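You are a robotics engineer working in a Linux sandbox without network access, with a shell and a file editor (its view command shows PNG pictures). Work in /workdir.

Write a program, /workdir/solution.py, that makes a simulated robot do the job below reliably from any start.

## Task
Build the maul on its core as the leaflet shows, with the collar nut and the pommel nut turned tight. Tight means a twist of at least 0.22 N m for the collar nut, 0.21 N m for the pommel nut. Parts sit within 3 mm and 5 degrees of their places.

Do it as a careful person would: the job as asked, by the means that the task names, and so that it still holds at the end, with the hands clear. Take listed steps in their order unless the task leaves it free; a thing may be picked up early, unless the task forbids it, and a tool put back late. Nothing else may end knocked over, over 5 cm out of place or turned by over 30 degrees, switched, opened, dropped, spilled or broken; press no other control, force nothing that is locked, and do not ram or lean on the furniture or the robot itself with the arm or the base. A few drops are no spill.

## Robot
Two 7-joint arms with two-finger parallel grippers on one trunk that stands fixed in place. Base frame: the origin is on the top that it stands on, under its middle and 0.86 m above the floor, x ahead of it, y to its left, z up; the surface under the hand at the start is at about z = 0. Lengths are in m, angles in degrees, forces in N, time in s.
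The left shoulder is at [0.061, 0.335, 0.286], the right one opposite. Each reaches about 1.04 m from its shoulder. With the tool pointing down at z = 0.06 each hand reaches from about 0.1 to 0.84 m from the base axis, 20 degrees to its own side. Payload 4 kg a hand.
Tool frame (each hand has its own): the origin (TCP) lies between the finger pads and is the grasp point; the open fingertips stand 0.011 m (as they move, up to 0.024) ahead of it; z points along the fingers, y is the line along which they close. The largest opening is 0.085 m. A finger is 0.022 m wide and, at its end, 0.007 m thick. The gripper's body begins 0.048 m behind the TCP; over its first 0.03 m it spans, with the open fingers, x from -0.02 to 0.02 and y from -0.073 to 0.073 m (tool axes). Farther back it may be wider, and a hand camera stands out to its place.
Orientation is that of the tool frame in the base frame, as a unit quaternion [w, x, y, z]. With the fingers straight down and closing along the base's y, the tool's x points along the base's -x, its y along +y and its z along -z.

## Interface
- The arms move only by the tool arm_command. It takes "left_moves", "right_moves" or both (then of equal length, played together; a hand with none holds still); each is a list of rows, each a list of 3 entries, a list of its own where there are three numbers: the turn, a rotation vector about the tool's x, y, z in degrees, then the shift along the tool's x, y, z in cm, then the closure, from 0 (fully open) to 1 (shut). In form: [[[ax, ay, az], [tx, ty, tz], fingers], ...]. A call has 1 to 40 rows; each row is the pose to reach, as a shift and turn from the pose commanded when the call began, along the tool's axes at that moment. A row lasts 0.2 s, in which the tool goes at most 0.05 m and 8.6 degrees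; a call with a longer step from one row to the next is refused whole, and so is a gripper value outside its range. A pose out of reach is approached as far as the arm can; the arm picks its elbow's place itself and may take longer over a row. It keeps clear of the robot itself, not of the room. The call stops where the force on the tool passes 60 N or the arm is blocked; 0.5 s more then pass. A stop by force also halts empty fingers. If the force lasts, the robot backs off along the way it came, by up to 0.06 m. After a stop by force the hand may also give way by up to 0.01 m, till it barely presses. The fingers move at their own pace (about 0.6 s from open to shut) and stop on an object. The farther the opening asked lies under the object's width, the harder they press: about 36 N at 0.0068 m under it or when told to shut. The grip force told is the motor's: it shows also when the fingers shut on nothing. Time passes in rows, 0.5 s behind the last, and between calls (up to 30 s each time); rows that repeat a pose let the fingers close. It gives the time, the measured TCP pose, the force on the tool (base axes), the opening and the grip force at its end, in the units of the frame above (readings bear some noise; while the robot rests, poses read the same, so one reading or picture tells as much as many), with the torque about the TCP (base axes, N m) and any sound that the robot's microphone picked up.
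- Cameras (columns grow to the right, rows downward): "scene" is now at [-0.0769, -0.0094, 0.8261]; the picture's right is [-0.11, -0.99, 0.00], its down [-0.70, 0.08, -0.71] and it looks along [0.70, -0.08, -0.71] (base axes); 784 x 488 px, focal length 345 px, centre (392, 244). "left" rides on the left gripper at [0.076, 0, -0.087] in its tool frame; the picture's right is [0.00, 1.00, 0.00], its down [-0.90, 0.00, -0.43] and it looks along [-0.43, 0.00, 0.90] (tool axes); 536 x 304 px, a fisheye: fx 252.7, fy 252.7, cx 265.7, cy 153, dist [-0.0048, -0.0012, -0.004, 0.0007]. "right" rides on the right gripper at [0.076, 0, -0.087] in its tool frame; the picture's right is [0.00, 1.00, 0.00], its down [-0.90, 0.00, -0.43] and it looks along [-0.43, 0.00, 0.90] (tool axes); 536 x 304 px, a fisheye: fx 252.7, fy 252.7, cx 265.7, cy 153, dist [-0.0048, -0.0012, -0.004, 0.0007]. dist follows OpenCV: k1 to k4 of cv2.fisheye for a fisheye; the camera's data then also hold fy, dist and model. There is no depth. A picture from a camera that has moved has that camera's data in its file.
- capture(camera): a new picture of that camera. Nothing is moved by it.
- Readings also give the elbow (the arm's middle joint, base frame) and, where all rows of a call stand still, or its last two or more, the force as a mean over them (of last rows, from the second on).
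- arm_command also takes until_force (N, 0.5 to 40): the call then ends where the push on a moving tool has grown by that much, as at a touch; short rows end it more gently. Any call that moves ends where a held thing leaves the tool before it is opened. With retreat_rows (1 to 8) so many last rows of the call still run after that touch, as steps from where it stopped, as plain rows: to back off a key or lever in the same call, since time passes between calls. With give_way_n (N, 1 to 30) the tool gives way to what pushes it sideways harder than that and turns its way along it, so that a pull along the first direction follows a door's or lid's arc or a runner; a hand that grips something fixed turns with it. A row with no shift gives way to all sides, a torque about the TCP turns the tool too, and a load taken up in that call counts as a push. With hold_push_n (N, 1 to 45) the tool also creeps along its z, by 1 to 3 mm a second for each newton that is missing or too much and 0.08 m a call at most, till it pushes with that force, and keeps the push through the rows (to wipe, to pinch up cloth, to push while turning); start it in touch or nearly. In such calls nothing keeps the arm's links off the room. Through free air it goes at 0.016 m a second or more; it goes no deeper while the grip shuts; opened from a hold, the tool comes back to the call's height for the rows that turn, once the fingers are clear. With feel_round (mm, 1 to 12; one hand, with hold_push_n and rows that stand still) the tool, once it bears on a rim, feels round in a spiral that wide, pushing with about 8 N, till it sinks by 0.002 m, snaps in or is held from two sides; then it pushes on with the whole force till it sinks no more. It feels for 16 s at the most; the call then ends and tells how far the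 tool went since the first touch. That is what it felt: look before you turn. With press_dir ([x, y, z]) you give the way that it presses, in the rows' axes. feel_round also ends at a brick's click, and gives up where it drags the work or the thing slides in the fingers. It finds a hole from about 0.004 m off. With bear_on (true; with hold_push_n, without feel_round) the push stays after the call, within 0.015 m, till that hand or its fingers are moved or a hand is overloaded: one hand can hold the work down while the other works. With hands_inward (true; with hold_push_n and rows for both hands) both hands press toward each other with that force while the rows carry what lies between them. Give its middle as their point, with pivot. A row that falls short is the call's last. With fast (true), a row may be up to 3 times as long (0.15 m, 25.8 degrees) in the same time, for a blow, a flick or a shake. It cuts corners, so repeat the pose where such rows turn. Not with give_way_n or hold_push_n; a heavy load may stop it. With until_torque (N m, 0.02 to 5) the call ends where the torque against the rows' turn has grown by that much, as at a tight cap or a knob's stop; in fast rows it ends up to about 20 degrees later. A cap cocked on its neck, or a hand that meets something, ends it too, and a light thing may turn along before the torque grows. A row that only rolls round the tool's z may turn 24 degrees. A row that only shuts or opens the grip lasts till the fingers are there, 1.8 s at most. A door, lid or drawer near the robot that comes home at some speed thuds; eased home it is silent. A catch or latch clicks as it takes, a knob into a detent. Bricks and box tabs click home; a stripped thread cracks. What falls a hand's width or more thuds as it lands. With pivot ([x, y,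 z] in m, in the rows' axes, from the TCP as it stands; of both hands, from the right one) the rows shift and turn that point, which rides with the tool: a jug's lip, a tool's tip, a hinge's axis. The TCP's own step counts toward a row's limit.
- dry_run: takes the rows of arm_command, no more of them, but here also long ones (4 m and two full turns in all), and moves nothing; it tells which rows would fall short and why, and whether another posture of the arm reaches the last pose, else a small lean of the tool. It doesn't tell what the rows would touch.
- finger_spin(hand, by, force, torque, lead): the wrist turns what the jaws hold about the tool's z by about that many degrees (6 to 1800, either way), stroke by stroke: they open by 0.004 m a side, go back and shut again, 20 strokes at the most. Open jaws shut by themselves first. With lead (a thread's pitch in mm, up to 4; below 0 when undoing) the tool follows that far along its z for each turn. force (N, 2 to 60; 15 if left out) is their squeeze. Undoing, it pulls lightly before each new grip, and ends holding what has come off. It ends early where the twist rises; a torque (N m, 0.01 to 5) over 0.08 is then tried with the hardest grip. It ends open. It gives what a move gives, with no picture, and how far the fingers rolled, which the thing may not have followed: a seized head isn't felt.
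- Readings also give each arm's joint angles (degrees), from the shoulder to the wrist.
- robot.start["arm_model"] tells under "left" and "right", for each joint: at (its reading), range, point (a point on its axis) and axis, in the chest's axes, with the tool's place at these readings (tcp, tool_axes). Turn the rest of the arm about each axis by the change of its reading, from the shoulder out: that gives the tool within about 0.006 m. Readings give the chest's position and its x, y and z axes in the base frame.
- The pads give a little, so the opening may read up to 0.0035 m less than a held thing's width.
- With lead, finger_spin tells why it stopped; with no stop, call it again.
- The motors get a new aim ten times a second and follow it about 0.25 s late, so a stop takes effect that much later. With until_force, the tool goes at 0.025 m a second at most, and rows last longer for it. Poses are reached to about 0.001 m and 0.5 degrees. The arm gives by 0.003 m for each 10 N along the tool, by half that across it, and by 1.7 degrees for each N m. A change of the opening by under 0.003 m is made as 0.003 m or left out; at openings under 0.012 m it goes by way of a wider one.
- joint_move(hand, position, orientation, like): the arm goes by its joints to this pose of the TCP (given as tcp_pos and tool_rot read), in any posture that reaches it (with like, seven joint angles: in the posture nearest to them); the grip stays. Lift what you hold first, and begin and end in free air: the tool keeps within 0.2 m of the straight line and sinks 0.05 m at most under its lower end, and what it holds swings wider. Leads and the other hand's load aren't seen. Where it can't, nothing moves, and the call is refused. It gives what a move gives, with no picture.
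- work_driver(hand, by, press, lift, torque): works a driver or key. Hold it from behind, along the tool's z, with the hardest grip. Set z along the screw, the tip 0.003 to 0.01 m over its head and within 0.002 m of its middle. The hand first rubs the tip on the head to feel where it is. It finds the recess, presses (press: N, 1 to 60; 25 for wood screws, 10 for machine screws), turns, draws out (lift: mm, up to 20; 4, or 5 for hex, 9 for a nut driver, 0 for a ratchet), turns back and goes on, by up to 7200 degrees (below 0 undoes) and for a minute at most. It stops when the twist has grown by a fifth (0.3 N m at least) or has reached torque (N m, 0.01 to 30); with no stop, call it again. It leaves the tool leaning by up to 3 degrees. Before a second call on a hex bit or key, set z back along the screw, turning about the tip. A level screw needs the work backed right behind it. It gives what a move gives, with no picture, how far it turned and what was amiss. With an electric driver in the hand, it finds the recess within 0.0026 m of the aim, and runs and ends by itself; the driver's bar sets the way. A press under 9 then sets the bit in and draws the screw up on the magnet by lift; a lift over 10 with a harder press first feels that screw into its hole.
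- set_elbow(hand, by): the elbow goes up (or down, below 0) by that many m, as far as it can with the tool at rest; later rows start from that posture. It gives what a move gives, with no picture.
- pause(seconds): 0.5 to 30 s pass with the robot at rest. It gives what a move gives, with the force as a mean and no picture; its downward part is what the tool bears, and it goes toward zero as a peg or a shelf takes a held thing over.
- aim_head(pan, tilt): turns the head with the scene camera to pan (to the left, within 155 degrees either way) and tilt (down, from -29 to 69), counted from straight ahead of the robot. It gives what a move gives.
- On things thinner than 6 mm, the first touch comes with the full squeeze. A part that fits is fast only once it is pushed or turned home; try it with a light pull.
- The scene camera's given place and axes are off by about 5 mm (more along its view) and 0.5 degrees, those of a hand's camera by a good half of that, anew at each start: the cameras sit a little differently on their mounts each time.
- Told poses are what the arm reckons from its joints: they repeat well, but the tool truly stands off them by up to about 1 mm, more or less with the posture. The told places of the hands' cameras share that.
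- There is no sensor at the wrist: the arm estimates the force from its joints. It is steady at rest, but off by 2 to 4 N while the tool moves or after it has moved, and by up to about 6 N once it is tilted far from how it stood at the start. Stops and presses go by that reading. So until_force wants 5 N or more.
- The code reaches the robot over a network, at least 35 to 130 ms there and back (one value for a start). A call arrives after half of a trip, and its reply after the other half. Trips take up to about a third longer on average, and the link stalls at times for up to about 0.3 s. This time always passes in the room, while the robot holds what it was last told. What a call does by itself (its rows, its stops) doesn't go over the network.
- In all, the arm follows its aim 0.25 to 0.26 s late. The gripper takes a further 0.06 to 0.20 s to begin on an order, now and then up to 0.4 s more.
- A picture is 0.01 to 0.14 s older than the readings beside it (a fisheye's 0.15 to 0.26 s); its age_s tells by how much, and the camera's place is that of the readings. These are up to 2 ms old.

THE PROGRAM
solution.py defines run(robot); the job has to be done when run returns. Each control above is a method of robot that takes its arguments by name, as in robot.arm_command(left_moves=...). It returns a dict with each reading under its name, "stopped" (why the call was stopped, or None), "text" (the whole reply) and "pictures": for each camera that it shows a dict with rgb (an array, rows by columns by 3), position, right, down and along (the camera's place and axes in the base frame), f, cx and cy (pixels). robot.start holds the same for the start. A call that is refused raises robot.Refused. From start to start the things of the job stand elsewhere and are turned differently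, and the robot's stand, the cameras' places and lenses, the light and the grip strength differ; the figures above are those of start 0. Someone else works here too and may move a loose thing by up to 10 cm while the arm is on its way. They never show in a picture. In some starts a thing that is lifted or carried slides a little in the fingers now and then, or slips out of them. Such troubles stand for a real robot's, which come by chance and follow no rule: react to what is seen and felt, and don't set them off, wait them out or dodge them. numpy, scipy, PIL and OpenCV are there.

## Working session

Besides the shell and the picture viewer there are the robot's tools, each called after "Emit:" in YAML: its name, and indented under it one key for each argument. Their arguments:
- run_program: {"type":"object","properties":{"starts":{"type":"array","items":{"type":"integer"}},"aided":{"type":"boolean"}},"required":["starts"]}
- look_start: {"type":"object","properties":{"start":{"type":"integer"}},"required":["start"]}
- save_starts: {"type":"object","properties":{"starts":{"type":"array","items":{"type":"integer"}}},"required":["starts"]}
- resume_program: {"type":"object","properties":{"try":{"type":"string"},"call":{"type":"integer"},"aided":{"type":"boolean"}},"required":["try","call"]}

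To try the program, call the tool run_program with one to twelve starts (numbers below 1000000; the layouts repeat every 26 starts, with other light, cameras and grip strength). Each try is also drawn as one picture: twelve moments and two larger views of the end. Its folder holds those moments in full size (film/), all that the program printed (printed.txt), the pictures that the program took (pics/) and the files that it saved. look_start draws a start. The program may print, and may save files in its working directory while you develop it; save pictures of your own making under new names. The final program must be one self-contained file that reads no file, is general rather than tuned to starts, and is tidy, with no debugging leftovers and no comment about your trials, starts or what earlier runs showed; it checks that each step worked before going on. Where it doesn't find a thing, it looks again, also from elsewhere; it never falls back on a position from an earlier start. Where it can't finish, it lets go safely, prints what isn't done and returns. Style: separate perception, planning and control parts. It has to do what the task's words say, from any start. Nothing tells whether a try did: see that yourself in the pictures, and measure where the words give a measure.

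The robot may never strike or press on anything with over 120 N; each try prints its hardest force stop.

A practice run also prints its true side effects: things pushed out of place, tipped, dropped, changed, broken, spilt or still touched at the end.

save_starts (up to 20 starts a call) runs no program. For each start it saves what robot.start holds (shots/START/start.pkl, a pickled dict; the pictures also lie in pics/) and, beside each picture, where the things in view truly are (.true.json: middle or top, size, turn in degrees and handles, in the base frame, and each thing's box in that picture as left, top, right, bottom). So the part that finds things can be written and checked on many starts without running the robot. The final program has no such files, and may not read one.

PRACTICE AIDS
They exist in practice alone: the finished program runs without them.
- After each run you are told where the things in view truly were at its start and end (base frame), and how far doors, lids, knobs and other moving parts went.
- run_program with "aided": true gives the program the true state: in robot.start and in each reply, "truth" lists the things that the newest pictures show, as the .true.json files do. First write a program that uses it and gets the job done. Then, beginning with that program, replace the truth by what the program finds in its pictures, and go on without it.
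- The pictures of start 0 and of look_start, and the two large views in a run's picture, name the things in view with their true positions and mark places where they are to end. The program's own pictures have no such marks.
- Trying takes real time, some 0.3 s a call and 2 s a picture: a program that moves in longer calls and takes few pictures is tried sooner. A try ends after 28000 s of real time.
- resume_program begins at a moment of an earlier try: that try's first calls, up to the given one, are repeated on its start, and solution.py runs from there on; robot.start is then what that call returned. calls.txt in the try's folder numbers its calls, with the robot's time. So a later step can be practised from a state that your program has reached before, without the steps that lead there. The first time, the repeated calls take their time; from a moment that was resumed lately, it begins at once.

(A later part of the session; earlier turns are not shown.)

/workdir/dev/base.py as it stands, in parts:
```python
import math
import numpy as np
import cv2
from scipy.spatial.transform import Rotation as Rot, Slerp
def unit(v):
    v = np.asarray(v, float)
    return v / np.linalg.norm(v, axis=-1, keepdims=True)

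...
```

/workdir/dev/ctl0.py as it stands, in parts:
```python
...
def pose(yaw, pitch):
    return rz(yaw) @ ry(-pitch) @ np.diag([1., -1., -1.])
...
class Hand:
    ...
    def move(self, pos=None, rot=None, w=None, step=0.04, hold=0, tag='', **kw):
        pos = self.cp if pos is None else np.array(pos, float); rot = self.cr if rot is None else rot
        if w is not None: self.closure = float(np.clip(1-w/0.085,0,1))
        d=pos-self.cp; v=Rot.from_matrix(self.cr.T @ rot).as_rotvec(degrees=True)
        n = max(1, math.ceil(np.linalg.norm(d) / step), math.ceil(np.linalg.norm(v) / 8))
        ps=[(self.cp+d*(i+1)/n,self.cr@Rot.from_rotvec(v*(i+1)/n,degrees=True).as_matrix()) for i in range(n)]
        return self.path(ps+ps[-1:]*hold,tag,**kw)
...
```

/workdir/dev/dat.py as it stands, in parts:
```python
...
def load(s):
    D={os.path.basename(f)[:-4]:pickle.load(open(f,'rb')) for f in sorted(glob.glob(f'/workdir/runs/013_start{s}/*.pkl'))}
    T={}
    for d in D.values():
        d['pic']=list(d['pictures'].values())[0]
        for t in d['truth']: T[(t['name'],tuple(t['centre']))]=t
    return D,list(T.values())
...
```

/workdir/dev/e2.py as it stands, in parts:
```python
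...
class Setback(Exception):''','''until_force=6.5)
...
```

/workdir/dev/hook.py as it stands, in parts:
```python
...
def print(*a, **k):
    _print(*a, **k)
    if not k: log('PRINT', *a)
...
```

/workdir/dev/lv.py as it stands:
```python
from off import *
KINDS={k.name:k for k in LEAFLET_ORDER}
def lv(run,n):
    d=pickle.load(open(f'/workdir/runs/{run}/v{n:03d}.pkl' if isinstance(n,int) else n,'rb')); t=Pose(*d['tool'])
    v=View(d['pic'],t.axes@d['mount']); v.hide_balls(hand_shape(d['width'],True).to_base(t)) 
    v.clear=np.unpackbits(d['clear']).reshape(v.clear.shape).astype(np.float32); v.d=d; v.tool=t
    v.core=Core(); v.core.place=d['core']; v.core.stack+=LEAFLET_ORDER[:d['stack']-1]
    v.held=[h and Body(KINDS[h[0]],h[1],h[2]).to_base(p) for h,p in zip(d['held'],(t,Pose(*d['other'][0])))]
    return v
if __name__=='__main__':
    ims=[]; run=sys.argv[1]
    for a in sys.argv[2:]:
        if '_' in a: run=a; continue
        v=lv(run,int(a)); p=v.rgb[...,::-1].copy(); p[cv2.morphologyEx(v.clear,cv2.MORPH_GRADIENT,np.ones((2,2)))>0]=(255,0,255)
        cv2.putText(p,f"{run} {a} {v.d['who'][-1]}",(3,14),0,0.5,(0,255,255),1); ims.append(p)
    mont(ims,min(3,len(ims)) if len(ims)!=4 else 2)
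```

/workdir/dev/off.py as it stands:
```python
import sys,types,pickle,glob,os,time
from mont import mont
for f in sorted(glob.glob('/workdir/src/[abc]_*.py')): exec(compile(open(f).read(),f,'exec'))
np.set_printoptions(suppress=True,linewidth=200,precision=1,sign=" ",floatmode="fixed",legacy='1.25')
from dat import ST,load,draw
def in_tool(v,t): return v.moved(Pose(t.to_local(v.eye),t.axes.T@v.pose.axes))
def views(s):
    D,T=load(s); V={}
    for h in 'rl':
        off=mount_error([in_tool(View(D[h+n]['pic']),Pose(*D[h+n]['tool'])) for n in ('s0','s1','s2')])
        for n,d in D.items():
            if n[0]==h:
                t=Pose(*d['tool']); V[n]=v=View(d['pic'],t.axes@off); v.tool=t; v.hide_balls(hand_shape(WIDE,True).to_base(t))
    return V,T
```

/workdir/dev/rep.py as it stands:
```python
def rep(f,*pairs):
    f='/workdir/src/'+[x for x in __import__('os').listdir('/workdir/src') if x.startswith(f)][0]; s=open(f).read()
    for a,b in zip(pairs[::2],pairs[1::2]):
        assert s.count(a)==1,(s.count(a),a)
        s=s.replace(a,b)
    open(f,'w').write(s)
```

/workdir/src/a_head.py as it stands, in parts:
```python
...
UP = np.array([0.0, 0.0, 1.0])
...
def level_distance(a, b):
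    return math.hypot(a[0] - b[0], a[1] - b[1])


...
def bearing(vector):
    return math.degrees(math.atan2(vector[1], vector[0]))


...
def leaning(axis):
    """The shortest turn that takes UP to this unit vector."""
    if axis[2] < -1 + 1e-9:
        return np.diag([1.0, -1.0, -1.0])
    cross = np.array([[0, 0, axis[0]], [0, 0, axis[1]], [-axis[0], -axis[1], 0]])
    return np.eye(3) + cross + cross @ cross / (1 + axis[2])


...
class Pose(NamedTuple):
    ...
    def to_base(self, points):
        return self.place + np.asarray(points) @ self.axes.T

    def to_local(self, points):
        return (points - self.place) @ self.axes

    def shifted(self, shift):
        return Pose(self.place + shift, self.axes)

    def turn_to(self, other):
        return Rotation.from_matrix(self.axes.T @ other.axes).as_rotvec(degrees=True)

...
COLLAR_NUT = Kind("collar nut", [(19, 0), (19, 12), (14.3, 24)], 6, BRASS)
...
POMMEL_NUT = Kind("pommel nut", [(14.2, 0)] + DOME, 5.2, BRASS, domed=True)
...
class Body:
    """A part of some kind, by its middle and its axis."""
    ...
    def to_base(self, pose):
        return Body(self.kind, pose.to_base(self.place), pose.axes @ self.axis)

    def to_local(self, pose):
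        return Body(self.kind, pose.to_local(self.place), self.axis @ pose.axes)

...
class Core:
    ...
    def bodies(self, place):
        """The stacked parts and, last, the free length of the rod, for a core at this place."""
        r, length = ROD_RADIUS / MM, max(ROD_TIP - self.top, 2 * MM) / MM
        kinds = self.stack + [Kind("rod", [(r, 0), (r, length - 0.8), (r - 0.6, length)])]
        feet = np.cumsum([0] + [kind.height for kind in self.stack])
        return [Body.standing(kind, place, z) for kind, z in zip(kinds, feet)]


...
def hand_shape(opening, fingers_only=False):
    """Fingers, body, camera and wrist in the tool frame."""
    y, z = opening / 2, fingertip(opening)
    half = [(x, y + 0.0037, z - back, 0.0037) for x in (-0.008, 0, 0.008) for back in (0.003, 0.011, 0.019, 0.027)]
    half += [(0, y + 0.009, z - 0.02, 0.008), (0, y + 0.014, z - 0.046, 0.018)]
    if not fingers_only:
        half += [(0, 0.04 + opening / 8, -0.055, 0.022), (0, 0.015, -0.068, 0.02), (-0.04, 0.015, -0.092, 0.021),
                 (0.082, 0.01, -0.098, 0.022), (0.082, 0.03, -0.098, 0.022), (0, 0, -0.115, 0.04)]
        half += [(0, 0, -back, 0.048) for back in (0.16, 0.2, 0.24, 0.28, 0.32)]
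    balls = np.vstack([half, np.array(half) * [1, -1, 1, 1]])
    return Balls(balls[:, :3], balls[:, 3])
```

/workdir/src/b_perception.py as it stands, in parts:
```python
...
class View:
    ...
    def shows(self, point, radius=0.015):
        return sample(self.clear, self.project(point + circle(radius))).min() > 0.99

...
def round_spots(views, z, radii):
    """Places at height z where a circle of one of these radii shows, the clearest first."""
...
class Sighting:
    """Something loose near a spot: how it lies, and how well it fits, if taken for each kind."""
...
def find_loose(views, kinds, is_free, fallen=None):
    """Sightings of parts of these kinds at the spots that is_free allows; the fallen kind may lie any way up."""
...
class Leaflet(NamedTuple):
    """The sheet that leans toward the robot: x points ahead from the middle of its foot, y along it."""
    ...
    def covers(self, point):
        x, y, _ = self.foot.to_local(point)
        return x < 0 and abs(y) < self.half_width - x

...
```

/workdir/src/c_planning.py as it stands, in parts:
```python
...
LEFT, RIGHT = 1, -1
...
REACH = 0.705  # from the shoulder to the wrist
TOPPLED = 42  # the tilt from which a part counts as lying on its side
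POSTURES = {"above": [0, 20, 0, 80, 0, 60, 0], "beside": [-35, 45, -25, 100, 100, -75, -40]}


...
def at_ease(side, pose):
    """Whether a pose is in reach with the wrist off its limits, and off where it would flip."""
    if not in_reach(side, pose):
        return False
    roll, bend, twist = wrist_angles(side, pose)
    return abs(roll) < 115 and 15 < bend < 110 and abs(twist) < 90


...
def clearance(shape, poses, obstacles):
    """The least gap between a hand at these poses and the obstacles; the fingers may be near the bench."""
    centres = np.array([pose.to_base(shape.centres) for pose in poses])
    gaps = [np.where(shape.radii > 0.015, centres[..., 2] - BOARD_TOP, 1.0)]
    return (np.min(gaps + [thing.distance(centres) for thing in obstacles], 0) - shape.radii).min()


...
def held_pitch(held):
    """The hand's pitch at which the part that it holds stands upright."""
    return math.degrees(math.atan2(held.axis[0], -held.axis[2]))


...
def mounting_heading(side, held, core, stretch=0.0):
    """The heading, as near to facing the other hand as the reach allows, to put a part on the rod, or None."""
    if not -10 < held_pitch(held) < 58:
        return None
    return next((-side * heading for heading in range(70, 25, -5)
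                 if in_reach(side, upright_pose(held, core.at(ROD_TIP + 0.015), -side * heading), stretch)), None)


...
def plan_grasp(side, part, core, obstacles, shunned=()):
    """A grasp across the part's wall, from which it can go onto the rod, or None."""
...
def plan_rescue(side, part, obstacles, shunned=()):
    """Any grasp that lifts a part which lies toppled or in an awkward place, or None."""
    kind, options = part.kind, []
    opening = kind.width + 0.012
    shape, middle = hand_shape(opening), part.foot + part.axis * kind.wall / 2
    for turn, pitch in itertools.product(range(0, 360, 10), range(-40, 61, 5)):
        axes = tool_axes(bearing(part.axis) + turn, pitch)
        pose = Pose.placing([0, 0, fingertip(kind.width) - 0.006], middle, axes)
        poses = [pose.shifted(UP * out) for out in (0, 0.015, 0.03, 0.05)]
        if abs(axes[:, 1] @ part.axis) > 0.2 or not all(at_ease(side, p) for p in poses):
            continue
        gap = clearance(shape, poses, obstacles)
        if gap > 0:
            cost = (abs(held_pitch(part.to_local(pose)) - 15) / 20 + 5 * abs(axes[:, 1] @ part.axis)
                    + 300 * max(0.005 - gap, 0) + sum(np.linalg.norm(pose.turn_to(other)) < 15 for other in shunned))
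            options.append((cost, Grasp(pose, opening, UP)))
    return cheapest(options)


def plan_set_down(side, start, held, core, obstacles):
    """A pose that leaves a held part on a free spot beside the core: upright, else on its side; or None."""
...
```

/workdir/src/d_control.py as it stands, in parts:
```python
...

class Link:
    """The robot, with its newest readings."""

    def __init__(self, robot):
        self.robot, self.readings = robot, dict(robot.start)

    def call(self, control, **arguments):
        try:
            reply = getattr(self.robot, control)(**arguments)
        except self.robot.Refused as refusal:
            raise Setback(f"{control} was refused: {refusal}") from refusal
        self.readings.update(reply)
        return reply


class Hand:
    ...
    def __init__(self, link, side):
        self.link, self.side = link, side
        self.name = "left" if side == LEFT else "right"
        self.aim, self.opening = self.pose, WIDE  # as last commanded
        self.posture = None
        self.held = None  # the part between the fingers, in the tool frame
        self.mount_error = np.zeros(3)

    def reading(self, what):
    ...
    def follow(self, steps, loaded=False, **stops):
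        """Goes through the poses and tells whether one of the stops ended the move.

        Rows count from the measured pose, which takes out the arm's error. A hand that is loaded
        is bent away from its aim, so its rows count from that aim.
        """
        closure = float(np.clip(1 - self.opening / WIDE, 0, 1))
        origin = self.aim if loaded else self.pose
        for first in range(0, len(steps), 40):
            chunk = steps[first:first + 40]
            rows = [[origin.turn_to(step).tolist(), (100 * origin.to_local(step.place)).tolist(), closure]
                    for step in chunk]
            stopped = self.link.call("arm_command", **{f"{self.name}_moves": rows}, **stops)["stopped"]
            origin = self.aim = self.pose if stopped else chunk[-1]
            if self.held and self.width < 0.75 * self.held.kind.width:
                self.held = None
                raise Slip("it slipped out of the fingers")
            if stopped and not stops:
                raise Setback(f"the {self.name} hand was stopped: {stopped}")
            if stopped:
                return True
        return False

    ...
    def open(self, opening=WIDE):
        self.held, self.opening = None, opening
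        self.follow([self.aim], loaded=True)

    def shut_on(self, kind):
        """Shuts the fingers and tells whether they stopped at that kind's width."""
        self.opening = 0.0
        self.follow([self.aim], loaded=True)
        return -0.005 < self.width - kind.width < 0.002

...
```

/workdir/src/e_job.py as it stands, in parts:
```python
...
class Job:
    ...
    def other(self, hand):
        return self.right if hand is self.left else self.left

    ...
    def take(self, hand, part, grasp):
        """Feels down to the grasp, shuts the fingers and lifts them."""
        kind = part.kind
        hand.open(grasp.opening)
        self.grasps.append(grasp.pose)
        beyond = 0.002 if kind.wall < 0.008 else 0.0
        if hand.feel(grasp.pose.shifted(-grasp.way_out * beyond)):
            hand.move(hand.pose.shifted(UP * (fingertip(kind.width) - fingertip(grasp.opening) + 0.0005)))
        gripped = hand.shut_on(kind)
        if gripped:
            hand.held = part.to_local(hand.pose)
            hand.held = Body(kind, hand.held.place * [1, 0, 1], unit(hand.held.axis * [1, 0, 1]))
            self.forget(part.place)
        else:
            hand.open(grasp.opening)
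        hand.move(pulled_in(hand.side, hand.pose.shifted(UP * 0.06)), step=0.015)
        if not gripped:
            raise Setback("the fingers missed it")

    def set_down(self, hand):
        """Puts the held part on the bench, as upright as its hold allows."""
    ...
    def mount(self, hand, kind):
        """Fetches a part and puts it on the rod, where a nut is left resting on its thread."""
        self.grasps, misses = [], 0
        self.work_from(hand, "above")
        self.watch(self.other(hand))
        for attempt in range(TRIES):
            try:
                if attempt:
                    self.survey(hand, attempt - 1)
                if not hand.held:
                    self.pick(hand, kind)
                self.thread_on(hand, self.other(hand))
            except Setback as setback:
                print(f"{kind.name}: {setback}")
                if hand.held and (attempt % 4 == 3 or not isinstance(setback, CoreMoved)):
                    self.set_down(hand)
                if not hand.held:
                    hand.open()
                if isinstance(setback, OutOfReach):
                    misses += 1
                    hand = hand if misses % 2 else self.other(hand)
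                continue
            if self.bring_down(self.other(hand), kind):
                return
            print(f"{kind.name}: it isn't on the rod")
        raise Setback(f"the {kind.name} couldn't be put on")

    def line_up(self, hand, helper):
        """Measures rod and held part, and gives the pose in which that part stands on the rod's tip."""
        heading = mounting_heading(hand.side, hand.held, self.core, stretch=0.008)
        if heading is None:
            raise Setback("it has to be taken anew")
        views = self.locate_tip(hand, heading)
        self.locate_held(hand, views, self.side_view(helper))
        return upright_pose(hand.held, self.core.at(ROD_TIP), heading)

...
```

View /workdir/dev/m.png

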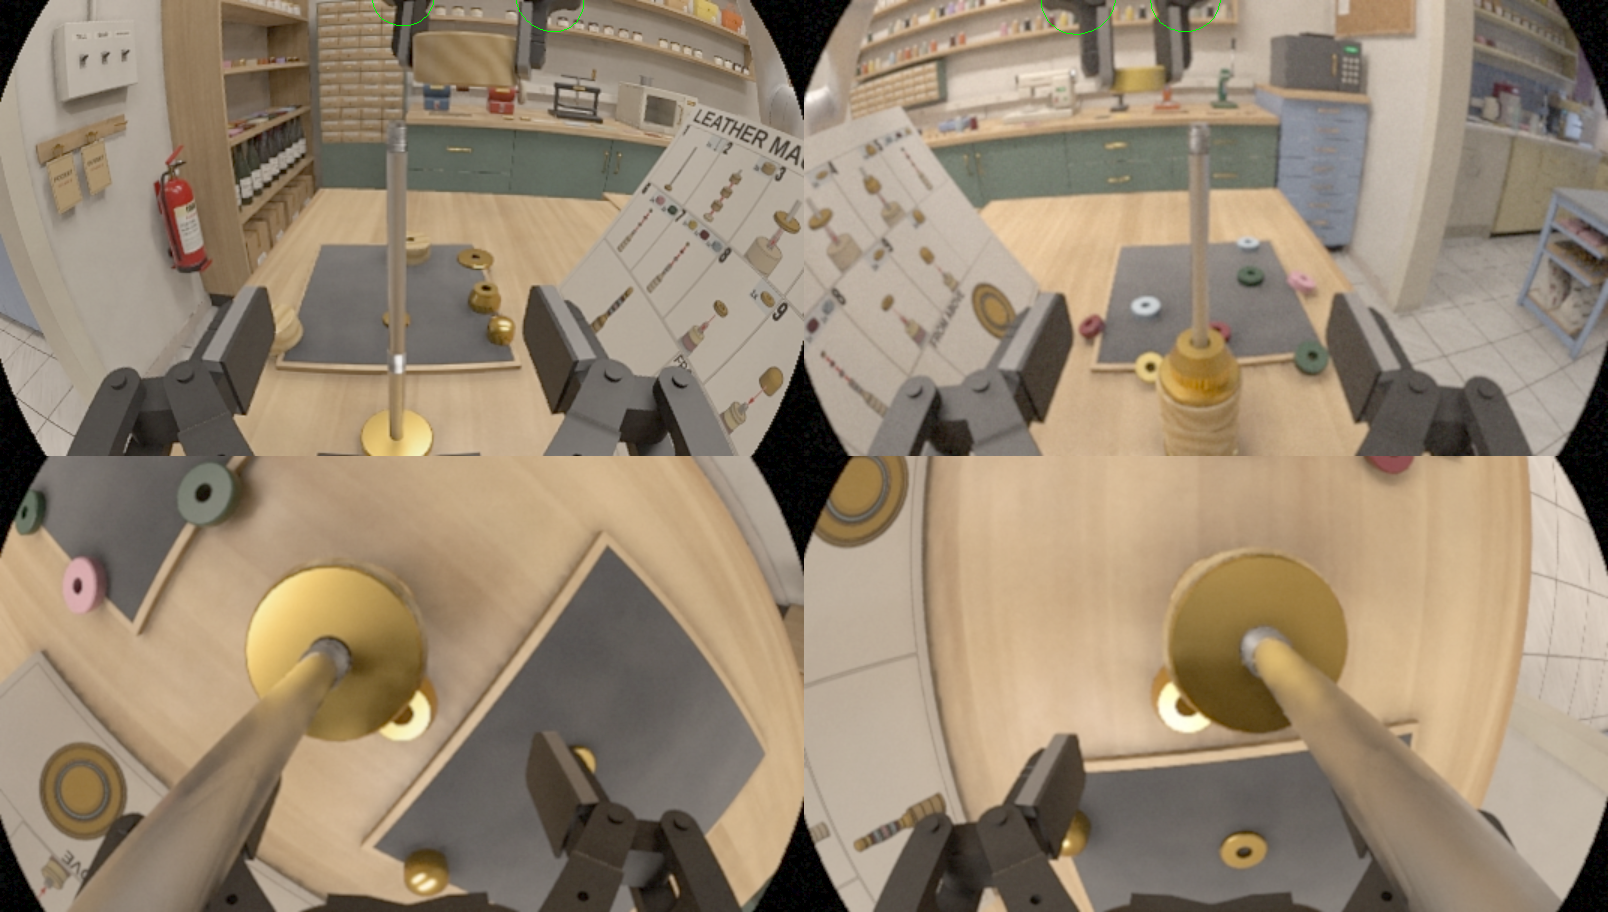

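```bash
cd /workdir/dev; python3 - <<'E'
from rep import rep
rep('a','''        half += [(0, 0, -back, 0.048) for back in (0.16, 0.2, 0.24, 0.28, 0.32)]
''','''        half += [(0.052, aside, -back, 0.025) for aside in (0.01, 0.03) for back in (0.11, 0.135, 0.16, 0.185)]
        half += [(0, 0, -back, 0.05) for back in (0.16, 0.2, 0.24, 0.28, 0.32)]
''')
rep('c','''TOPPLED = 42  # the tilt from which a part counts as lying on its side
''','''TOPPLED = 42  # the tilt from which a part counts as lying on its side
ASKEW = 0.22  # how far a part's axis may point along the fingers' closing line in a grasp across its wall
''','''    if not -10 < held_pitch(held) < 58:''','''    if abs(held.axis[1]) > ASKEW or not -10 < held_pitch(held) < 58:''',
'''    """Any grasp that lifts a part which lies toppled or in an awkward place, or None."""
    kind, options = part.kind, []
    opening = kind.width + 0.012
    shape, middle = hand_shape(opening), part.foot + part.axis * kind.wall / 2
''','''    """Any grasp that lifts a part which lies toppled or in an awkward place, askew if need be; or None."""
    kind, options = part.kind, []
    middle = part.foot + part.axis * kind.wall / 2
    skin = Pose(part.place - middle, leaning(part.axis)).to_base(kind.skin)
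''','''        if abs(axes[:, 1] @ part.axis) > 0.2 or not all(at_ease(side, p) for p in poses):
            continue
        gap = clearance(shape, poses, obstacles)
        if gap > 0:
            cost = (abs(held_pitch(part.to_local(pose)) - 15) / 20 + 5 * abs(axes[:, 1] @ part.axis)
                    + 300 * max(0.005 - gap, 0) + sum(np.linalg.norm(pose.turn_to(other)) < 15 for other in shunned))
''','''        if not all(at_ease(side, p) for p in poses):
            continue
        opening, skew = 2 * abs(skin @ axes[:, 1]).max() + 0.011, abs(axes[:, 1] @ part.axis)
        gap = clearance(hand_shape(opening), poses, obstacles)
        if gap > 0:
            unhandy = 200 + abs(pitch - 15) if skew > ASKEW else abs(held_pitch(part.to_local(pose)) - 15) + 100 * skew
            cost = (unhandy / 20 + 500 * max(0.005 - gap, 0)
                    + sum(np.linalg.norm(pose.turn_to(other)) < 15 for other in shunned))
''')
rep('d','''class Link:''','''class Blocked(Setback):
    """A hand has met something in a free move."""


class Link:''','''        self.mount_error = np.zeros(3)
''','''        self.grip = 0.0  # the width at which the fingers last stopped
        self.mount_error = np.zeros(3)
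''','''self.width < 0.75 * self.held.kind.width:''','''self.width < 0.75 * self.grip:''',
'''                raise Setback(f"the {self.name} hand was stopped: {stopped}")''','''                raise Blocked(stopped)''',
'''        return -0.005 < self.width - kind.width < 0.002''','''        self.grip = self.width
        return -0.005 < self.grip - kind.width < 0.002''')
rep('e','''        gripped = hand.shut_on(kind)
        if gripped:
            hand.held = part.to_local(hand.pose)
            hand.held = Body(kind, hand.held.place * [1, 0, 1], unit(hand.held.axis * [1, 0, 1]))
''','''        askew = abs(part.axis @ grasp.pose.axes[:, 1]) > ASKEW
        gripped = hand.shut_on(kind) or askew and hand.grip > kind.height / 2
        if gripped:
            seen = part.to_local(hand.pose)
            hand.held = Body(kind, seen.place * [1, 0, 1], seen.axis if askew else unit(seen.axis * [1, 0, 1]))
''','''        self.grasps, misses = [], 0
''','''        self.grasps, setbacks = [], Counter()
''','''                print(f"{kind.name}: {setback}")
                if hand.held and (attempt % 4 == 3 or not isinstance(setback, CoreMoved)):
                    self.set_down(hand)
                if not hand.held:
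                    hand.open()
                if isinstance(setback, OutOfReach):
                    misses += 1
                    hand = hand if misses % 2 else self.other(hand)
                continue
''','''                print(f"{kind.name}: {setback}")
                setbacks[type(setback)] += 1
                hand = self.recover(hand, setback, setbacks[type(setback)])
                continue
''','''    def line_up(self, hand, helper):''','''    def recover(self, hand, setback, count):
        """Gets ready for another try after the count-th setback of a sort, and gives the hand for it."""
        if isinstance(setback, Blocked):
            if count > 1:
                raise setback
            self.grasps.insert(0, hand.pose)
        if isinstance(setback, CoreMoved) and count % 4:
            return hand
        if hand.held:
            self.set_down(hand)
        hand.open()
        return self.other(hand) if isinstance(setback, OutOfReach) and count % 2 == 0 else hand

    def line_up(self, hand, helper):''')
rep('a','''import math
from dataclasses''','''import math
from collections import Counter
from dataclasses''')
E
cat t17.py | head -30; cat > t33.py <<'E'
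from lv import *
def ctx(run,ns,kind,step):
    vs=[lv(run,n) for n in ns]; core=vs[0].core; d=pickle.load(open(f'../runs/{run}/state{step:02d}.pkl','rb'))
    lf=Leaflet(Pose(*d['leaflet'][0]),d['leaflet'][1]); return vs,core,lf,d
if __name__=='__main__':
  for run,ns,kind,step,spot in (('024_start58',(80,81),POMMEL_NUT,7,[.685,-.015]),('024_start53',(113,114),POMMEL_NUT,8,[.567,-.111]),('024_start60',(53,54),COLLAR_NUT,6,[.666,-.155]),('024_start59',(53,54),COLLAR_NUT,6,[.587,-.159])):
    vs,core,lf,d=ctx(run,ns,kind,step); part=Sighting(np.r_[spot,0],[kind],vs,kind).body
    obs=core.bodies(core.place)+[lf]; t=time.time()
    g=part.tilt<TOPPLED and plan_grasp(RIGHT,part,core,obs) or plan_rescue(RIGHT,part,obs)
    print(run,'dist',level_distance(part.place,core.place),'bear',bearing(core.place-part.place),part.tilt,time.time()-t)
    if g:
        h=part.to_local(g.pose); print('  z',g.pose.axes[:,2],'skew',h.axis[1],'open',g.opening,'gap',clearance(hand_shape(g.opening),[g.pose],obs))
        p=plan_set_down(RIGHT,g.pose.shifted(UP*.06),h,core,obs); print('  down',p and (h.to_base(p).tilt,p.place*1e3))
  for ns in ((89,90,91),(94,95,96)):
    vs,core,lf,d=ctx('024_start54',ns,POMMEL_NUT,8); print([v.d['who'][-1] for v in vs]); true=np.array([.687,-.1145,.0235])
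    sp=round_spots(vs,0.02,(0.014,0.016,0.018,0.025,0.027,0.029)); print('nearest spot',min(level_distance(s,true) for s in sp))
    S=find_loose(vs,core.missing,lambda s: not lf.covers(s) and level_distance(s,core.place)>.035,POMMEL_NUT)
    for s in S:
        if s.merits.get(POMMEL_NUT,0)>.15: print('  ',s.bodies[POMMEL_NUT].place*1e3,{k.name:round(m,2) for k,m in s.merits.items() if m>.1})
    s=Sighting(true+[-.004,-.003,0],core.missing,[v for v in vs if unit(v.eye-true)[2]>.7 and v.shows(true)],POMMEL_NUT); print('  hint',{k.name:round(m,2) for k,m in s.merits.items()})
E
python3 t33.py
```

```text
from off import *
import re
for blk in open('lst.txt').read().split('== ')[1:]:
    B=[];core=Core()
    K={k.name:k for k in LEAFLET_ORDER}
    for l in blk.split('\n')[1:]:
        m=re.match(r'\s+([a-z ]+) (\[.*?\]) (\[.*?\]) (\S+) (\S+)',l)
        if not m: continue
        c=np.array(eval(m[2]))
        if 'core' in m[1]: core.place=c
        elif m[1] in K: B.append((Body(K[m[1]],c,UP),float(m[5])))
    out=[]
    for side in (LEFT,RIGHT):
        P=[(b,t) for b,t in B if (b.kind in GRIP)==(side==LEFT)]
        mid=(np.max([b.place for b,t in P],0)+np.min([b.place for b,t in P],0))/2
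        for b,t in P:
            d=b.place-mid; d=np.eye(3)[np.argmax(abs(d[:2]))]*np.sign(d[np.argmax(abs(d[:2]))]); b.axis=UP*math.cos(math.radians(t))+d*math.sin(math.radians(t))
        for b,t in P:
            fixed=core.bodies(core.place)+[Leaflet(Pose(core.at(0)-[.15,0,0],np.eye(3)),.25),hand_shape(WIDE).to_base(side_pose(-side,core.at(.195),.085))]
            obs=[o for o,_ in B if o is not b]+fixed
            g=plan_grasp(side,b,core,obs); v=plan_close_views(side,b.place,obs+[b])
            sep=level_distance(*[p.to_base([.076,0,-.087]) for p in v]) if v else 0
            if g is None: out.append(f'NONE {b.kind.name} {b.place} {b.axis} core {core.place}'); continue
            h=b.to_local(g.pose); p=math.degrees(math.atan2(h.axis[0],-h.axis[2])); ov=b.kind.wall-(h.foot[2]-fingertip(b.kind.width))/-h.axis[2]
            if not at_ease(side,g.pose) or ov<0.0022 or sep<0.1: out.append(f'{at_ease(side,g.pose)} {b.kind.name[:8]} t{t:.0f} p{p:.0f} ov{ov*1e3:.1f} sep{sep:.2f}')
    out and print(blk.split()[0],out)
024_start58 dist 0.05708225749394853 bear 146.72829728347259 91.02927972393651 0.13897490501403809
  z [-0.15  0.55 -0.82] skew -0.9846488502838534 open 0.044153654602602024 gap 0.006419954739246466
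  down (81.38688530455802, array([ 578.12, -172.66,   38.90]))
024_start53 dist 0.056182327841303066 bear 70.21637542211282 136.38631364708462 0.22460651397705078
  z [ 0.17  0.39 -0.91] skew 0.6481929300008124 open 0.045241442358321476 gap 0.004127840839574241
  down (95.28787306882931, array([ 524.79, -235.15,   36.75]))
024_start60 dist 0.04735360615649261 bear 73.05301497103123 115.56392920211235 0.19664621353149414
  z [ 0.20  0.46 -0.87] skew -0.8883993766803854 open 0.05609841753879105 gap 0.0058181370425991995
  down (90.02212277764377, array([ 743.72, -286.26,   40.38]))
024_start59 dist 0.04772985088177374 bear 63.409696682561126 1.2887407629216387 0.0760195255279541
  z [ 0.33  0.40 -0.85] skew 2.7563260844092296e-17 open 0.052 gap 0.00708102349277635
  down (0.0, array([ 674.06, -250.92,   35.60]))
['survey', 'survey', 'survey']
nearest spot 1.8250641758986944e-14
   [ 591.30  220.35   12.18] {'yellow grip ring': 0.77, 'pommel washer': 0.58, 'pommel nut': 0.55}
   [ 525.84 -296.81    3.70] {'yellow grip ring': 0.45, 'pommel washer': 0.72, 'pommel nut': 0.67}
   [ 686.59 -110.23   22.70] {'pommel washer': 0.36, 'pommel nut': 0.53}
  hint {'yellow grip ring': -0.15, 'pommel washer': 0.36, 'pommel nut': 0.54}
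['survey', 'survey', 'survey']
nearest spot 0.004499999999981588
   [ 525.41 -295.58    2.61] {'yellow grip ring': 0.23, 'pommel washer': 0.76, 'pommel nut': 0.74}
   [ 684.55 -110.55   25.10] {'pommel washer': 0.36, 'pommel nut': 0.54}
   [ 642.36   96.86   22.19] {'pommel washer': 0.37, 'pommel nut': 0.44}
  hint {'pommel washer': 0.4, 'pommel nut': 0.5}
```

```bash
cd /workdir; ls; ls dev; wc -l src/*.py; ls runs | tail -20
```

```text
dev
pics
runs
shots
solution.py
src
src_v1
src_v2
src_v3
start0
al.pkl
base.py
cache_018_start9.json
cache_019_start0.json
cache_019_start17.json
cache_019_start18.json
cache_019_start2.json
cache_019_start21.json
cache_019_start23.json
cache_019_start24.json
cache_019_start25.json
cache_020_start26.json
cache_020_start27.json
cache_020_start29.json
cache_020_start30.json
cache_020_start38.json
cache_020_start40.json
cache_020_start41.json
cache_020_start42.json
cache_020_start44.json
cache_020_start46.json
cache_020_start47.json
cache_020_start50.json
cache_023_start53.json
cache_023_start54.json
cache_023_start57.json
cache_023_start58.json
cache_023_start59.json
cache_023_start60.json
cache_023_start69.json
cache_023_start71.json
ctl0.py
dat.py
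det.py
e1.py
e2.py
e3.py
e4.py
e5.py
e6.py
e7.py
e8.py
he.pkl
held.pkl
hook.py
keep.pkl
kin.py
lst.py
lst.txt
lv.py
m.png
mk.py
mont.py
mont2.py
off.py
per.py
rep.py
sl
st.py
t1.py
t10.py
t11.py
t12.py
t13.py
t14.py
t15.py
t16.py
t17.py
t2.py
t20.py
t21.py
t22.py
t23.py
t24.out
t24.py
t25.py
t26.py
t27.py
t28.py
t29.py
t3.py
t30.py
t31.py
t32.py
t33.py
t4.py
t5.py
t6.py
t7.py
t8.py
t9.py
tw.py
ws.py
x1.py
x2.py
x3.py
x4.py
x5.py
x6.py
x7.py
  264 src/a_head.py
  392 src/b_perception.py
  251 src/c_planning.py
  167 src/d_control.py
  512 src/e_job.py
 1586 total
020_start46
020_start47
020_start50
021_start40
023_start53
023_start54
023_start57
023_start58
023_start59
023_start60
023_start69
023_start71
024_start53
024_start54
024_start57
024_start58
024_start59
024_start60
024_start69
024_start71
```

```bash
cd /workdir; cat src/a_head.py
```

```text
"""Builds the maul on its core: head, collar nut, grip rings, pommel washer and pommel nut.

Perception fits outlines of the known parts to the pictures of the hand cameras. Planning picks
viewpoints, grasps and routes that are in reach and clear of everything seen. Control moves the
hands. The job joins the three and checks every step. Units are m, degrees and N, in the base frame.
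"""
import itertools
import math
from collections import Counter
from dataclasses import dataclass
from typing import NamedTuple

import cv2
import numpy as np
from scipy import ndimage
from scipy.linalg import block_diag
from scipy.optimize import linear_sum_assignment
from scipy.spatial.transform import Rotation

# ======================================================================================
# Geometry
# ======================================================================================

MM = 0.001
UP = np.array([0.0, 0.0, 1.0])


def unit(vector):
    vector = np.asarray(vector, float)
    return vector / np.maximum(np.linalg.norm(vector, axis=-1, keepdims=True), 1e-12)


def at_height(point, z):
    return np.array([point[0], point[1], z])


def level_distance(a, b):
    return math.hypot(a[0] - b[0], a[1] - b[1])


def angle_between(a, b):
    return math.degrees(math.acos(np.clip(a @ b, -1, 1)))


def bearing(vector):
    return math.degrees(math.atan2(vector[1], vector[0]))


def about_up(angle):
    return Rotation.from_euler("z", angle, degrees=True).as_matrix()


def leaning(axis):
    """The shortest turn that takes UP to this unit vector."""
    if axis[2] < -1 + 1e-9:
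        return np.diag([1.0, -1.0, -1.0])
    cross = np.array([[0, 0, axis[0]], [0, 0, axis[1]], [-axis[0], -axis[1], 0]])
    return np.eye(3) + cross + cross @ cross / (1 + axis[2])


def tool_axes(heading, pitch):
    """Fingers that lean by pitch from straight down toward heading, the camera on their upper side."""
    return Rotation.from_euler("ZY", [heading, -pitch], degrees=True).as_matrix() @ np.diag([1.0, -1.0, -1.0])


def circle(radius, z=0.0):
    angle = np.linspace(0, 2 * np.pi, 60, endpoint=False)
    return np.column_stack([radius * np.cos(angle), radius * np.sin(angle), np.full(60, z)])


class Pose(NamedTuple):
    place: np.ndarray
    axes: np.ndarray

    @staticmethod
    def placing(local, point, axes):
        """The pose with these axes whose point local lies at point."""
        return Pose(point - axes @ local, axes)

    def to_base(self, points):
        return self.place + np.asarray(points) @ self.axes.T

    def to_local(self, points):
        return (points - self.place) @ self.axes

    def shifted(self, shift):
        return Pose(self.place + shift, self.axes)

    def turn_to(self, other):
        return Rotation.from_matrix(self.axes.T @ other.axes).as_rotvec(degrees=True)

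    def steps_to(self, other, shift=0.04, turn=8.0):
        """Even steps along the straight way to another pose, none longer than shift and turn."""
        way, twist = other.place - self.place, self.turn_to(other)
        count = max(1, math.ceil(np.linalg.norm(way) / shift), math.ceil(np.linalg.norm(twist) / turn))
        return [Pose(self.place + way * t, self.axes @ Rotation.from_rotvec(twist * t, degrees=True).as_matrix())
                for t in np.arange(1, count + 1) / count]


# ======================================================================================
# The kit and the gripper
# ======================================================================================

class Kind:
    """A turned part.

    profile holds its circles as (radius, height) in mm from the foot up, and bore the radius of its
    hole. colours holds (mean, spread) of its chroma relative to the bench.
    """

    def __init__(self, name, profile, bore=0.0, colours=(), domed=False):
        self.name, self.colours = name, colours
        profile = np.array(profile, float) * MM
        self.radius, self.height = profile.max(0)
        self.width = 2 * self.radius
        self.wall = profile[profile[:, 0] == self.radius, 1].max()
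        self.skin = np.vstack([circle(r, z - self.height / 2) for r, z in profile])
        self.reversible = profile[0, 0] == profile[-1, 0]
        self.faces = [[circle(r, z - self.height / 2) for r in (outer, bore * MM) if r]
                      for outer, z in profile[[0] if domed else [0, -1]]]


class Thread(NamedTuple):
    length: float  # from where a nut comes to rest on it down to the nut's seat
    pitch: float


def ring(name, width, height, bore, colours):
    r = width / 2
    return Kind(name, [(r - 0.4, 0), (r, 0.4), (r, height - 0.4), (r - 0.4, height)], bore, colours)


BRASS = [((0.07, 0.48, -0.15), (0.045, 0.11, 0.3)),
         ((0.14, 0.65, -0.85), (0.06, 0.2, 0.4)),
         ((-0.04, 0.45, 0.42), (0.06, 0.12, 0.1)),
         ((-0.18, 0.0, 0.55), (0.06, 0.3, 0.12))]
RAWHIDE = ring("rawhide ring", 56.3, 26, 6.2, [((-0.01, 0.06, 0.03), (0.04, 0.07, 0.15))])
HEAD_WASHER = ring("head washer", 52, 6, 6.2, BRASS)
COLLAR_NUT = Kind("collar nut", [(19, 0), (19, 12), (14.3, 24)], 6, BRASS)
YELLOW = ring("yellow grip ring", 28.2, 12, 5.2, [((-0.03, 0.38, 0.1), (0.035, 0.12, 0.18))])
RED = ring("red grip ring", 30.4, 12, 5.2, [((0.5, -0.35, -1.1), (0.22, 0.1, 0.35))])
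BLUE = ring("blue grip ring", 33, 12, 5.2, [((-0.27, -0.38, 0.1), (0.04, 0.05, 0.2))])
GREEN = ring("green grip ring", 34.7, 12, 5.2, [((-0.37, -0.14, -0.68), (0.08, 0.07, 0.22))])
PINK = ring("pink grip ring", 36.3, 12, 5.2, [((0.14, -0.39, -0.1), (0.06, 0.05, 0.18))])
POMMEL_WASHER = ring("pommel washer", 30, 6, 5.2, BRASS)
DOME = [(14.2 * math.cos(angle), 15 + 9 * math.sin(angle)) for angle in np.linspace(0, 1.53, 12)]
POMMEL_NUT = Kind("pommel nut", [(14.2, 0)] + DOME, 5.2, BRASS, domed=True)
CORE_BASE = ring("core base", 58, 10, 0, BRASS)

HEAD = [RAWHIDE, RAWHIDE, RAWHIDE, HEAD_WASHER]
GRIP = [YELLOW, RED, BLUE, GREEN, PINK, GREEN, BLUE, RED, YELLOW]
LEAFLET_ORDER = HEAD + [COLLAR_NUT] + GRIP + [POMMEL_WASHER, POMMEL_NUT]

THREADS = {COLLAR_NUT: Thread(0.010, 0.00175), POMMEL_NUT: Thread(0.009, 0.0015)}

ROD_RADIUS = 0.005
ROD_TIP = 0.244
ROD_STEP = 0.108  # the rod is thicker below this height
BOARD_TOP = 0.008
SHEET_WIDTH, SHEET_LENGTH, SHEET_LEAN = 0.46, 0.31, math.radians(30)


@dataclass(eq=False)
class Body:
    """A part of some kind, by its middle and its axis."""
    kind: Kind
    place: np.ndarray
    axis: np.ndarray

    @staticmethod
    def standing(kind, point, z):
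        return Body(kind, at_height(point, z + kind.height / 2), UP)

    @property
    def foot(self):
        return self.place - self.axis * self.kind.height / 2

    @property
    def tilt(self):
        return angle_between(self.axis, UP)

    @property
    def lowest(self):
        return self.place[2] + (self.kind.skin @ leaning(self.axis)[2]).min()

    def to_base(self, pose):
        return Body(self.kind, pose.to_base(self.place), pose.axes @ self.axis)

    def to_local(self, pose):
        return Body(self.kind, pose.to_local(self.place), self.axis @ pose.axes)

    def distance(self, points):
        along = (points - self.place) @ self.axis
        across = np.linalg.norm(points - self.place - along[..., None] * self.axis, axis=-1)
        outside = np.stack([across - self.kind.radius, abs(along) - self.kind.height / 2])
        return np.linalg.norm(np.maximum(outside, 0), axis=0) + np.minimum(outside.max(0), 0)


class Core:
    """The upright core with the parts that sit on it."""

    def __init__(self):
        self.place = None
        self.stack = [CORE_BASE]

    @property
    def top(self):
        return sum(kind.height for kind in self.stack)

    @property
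    def missing(self):
        return LEAFLET_ORDER[len(self.stack) - 1:]

    def at(self, z):
        return at_height(self.place, z)

    def bodies(self, place):
        """The stacked parts and, last, the free length of the rod, for a core at this place."""
        r, length = ROD_RADIUS / MM, max(ROD_TIP - self.top, 2 * MM) / MM
        kinds = self.stack + [Kind("rod", [(r, 0), (r, length - 0.8), (r - 0.6, length)])]
        feet = np.cumsum([0] + [kind.height for kind in self.stack])
        return [Body.standing(kind, place, z) for kind, z in zip(kinds, feet)]


WIDE = 0.085
PAD_HALF = 0.011
PAD_THICKNESS = 0.0075
PAD_EDGES = MM * np.array([[(-10.7, 42.5, -22), (-10.7, 42.5, 6)], [(-7, 42.5, 10.3), (7, 42.5, 10.3)],
                           [(11, 43.5, 7.1), (11, 49, 7.1)], [(11, 49.7, 6), (11, 49.7, -22)],
                           [(11, 44.5, -27), (11, 49, -27)]])  # of an open finger, as its camera sees them


def fingertip(opening):
    """How far the fingertips stand ahead of the TCP."""
    return float(np.interp(opening, [0.01, 0.03, 0.04, 0.056, 0.066, WIDE],
                           [0.025, 0.0241, 0.0233, 0.0202, 0.0181, 0.0115]))


class Balls(NamedTuple):
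    """A shape made of balls."""
    centres: np.ndarray
    radii: np.ndarray

    def to_base(self, pose):
        return Balls(pose.to_base(self.centres), self.radii)

    def distance(self, points):
        return (np.linalg.norm(points[..., None, :] - self.centres, axis=-1) - self.radii).min(-1)


def hand_shape(opening, fingers_only=False):
    """Fingers, body, camera and wrist in the tool frame."""
    y, z = opening / 2, fingertip(opening)
    half = [(x, y + 0.0037, z - back, 0.0037) for x in (-0.008, 0, 0.008) for back in (0.003, 0.011, 0.019, 0.027)]
    half += [(0, y + 0.009, z - 0.02, 0.008), (0, y + 0.014, z - 0.046, 0.018)]
    if not fingers_only:
        half += [(0, 0.04 + opening / 8, -0.055, 0.022), (0, 0.015, -0.068, 0.02), (-0.04, 0.015, -0.092, 0.021),
                 (0.082, 0.01, -0.098, 0.022), (0.082, 0.03, -0.098, 0.022), (0, 0, -0.115, 0.04)]
        half += [(0.052, aside, -back, 0.025) for aside in (0.01, 0.03) for back in (0.11, 0.135, 0.16, 0.185)]
        half += [(0, 0, -back, 0.05) for back in (0.16, 0.2, 0.24, 0.28, 0.32)]
    balls = np.vstack([half, np.array(half) * [1, -1, 1, 1]])
    return Balls(balls[:, :3], balls[:, 3])
```

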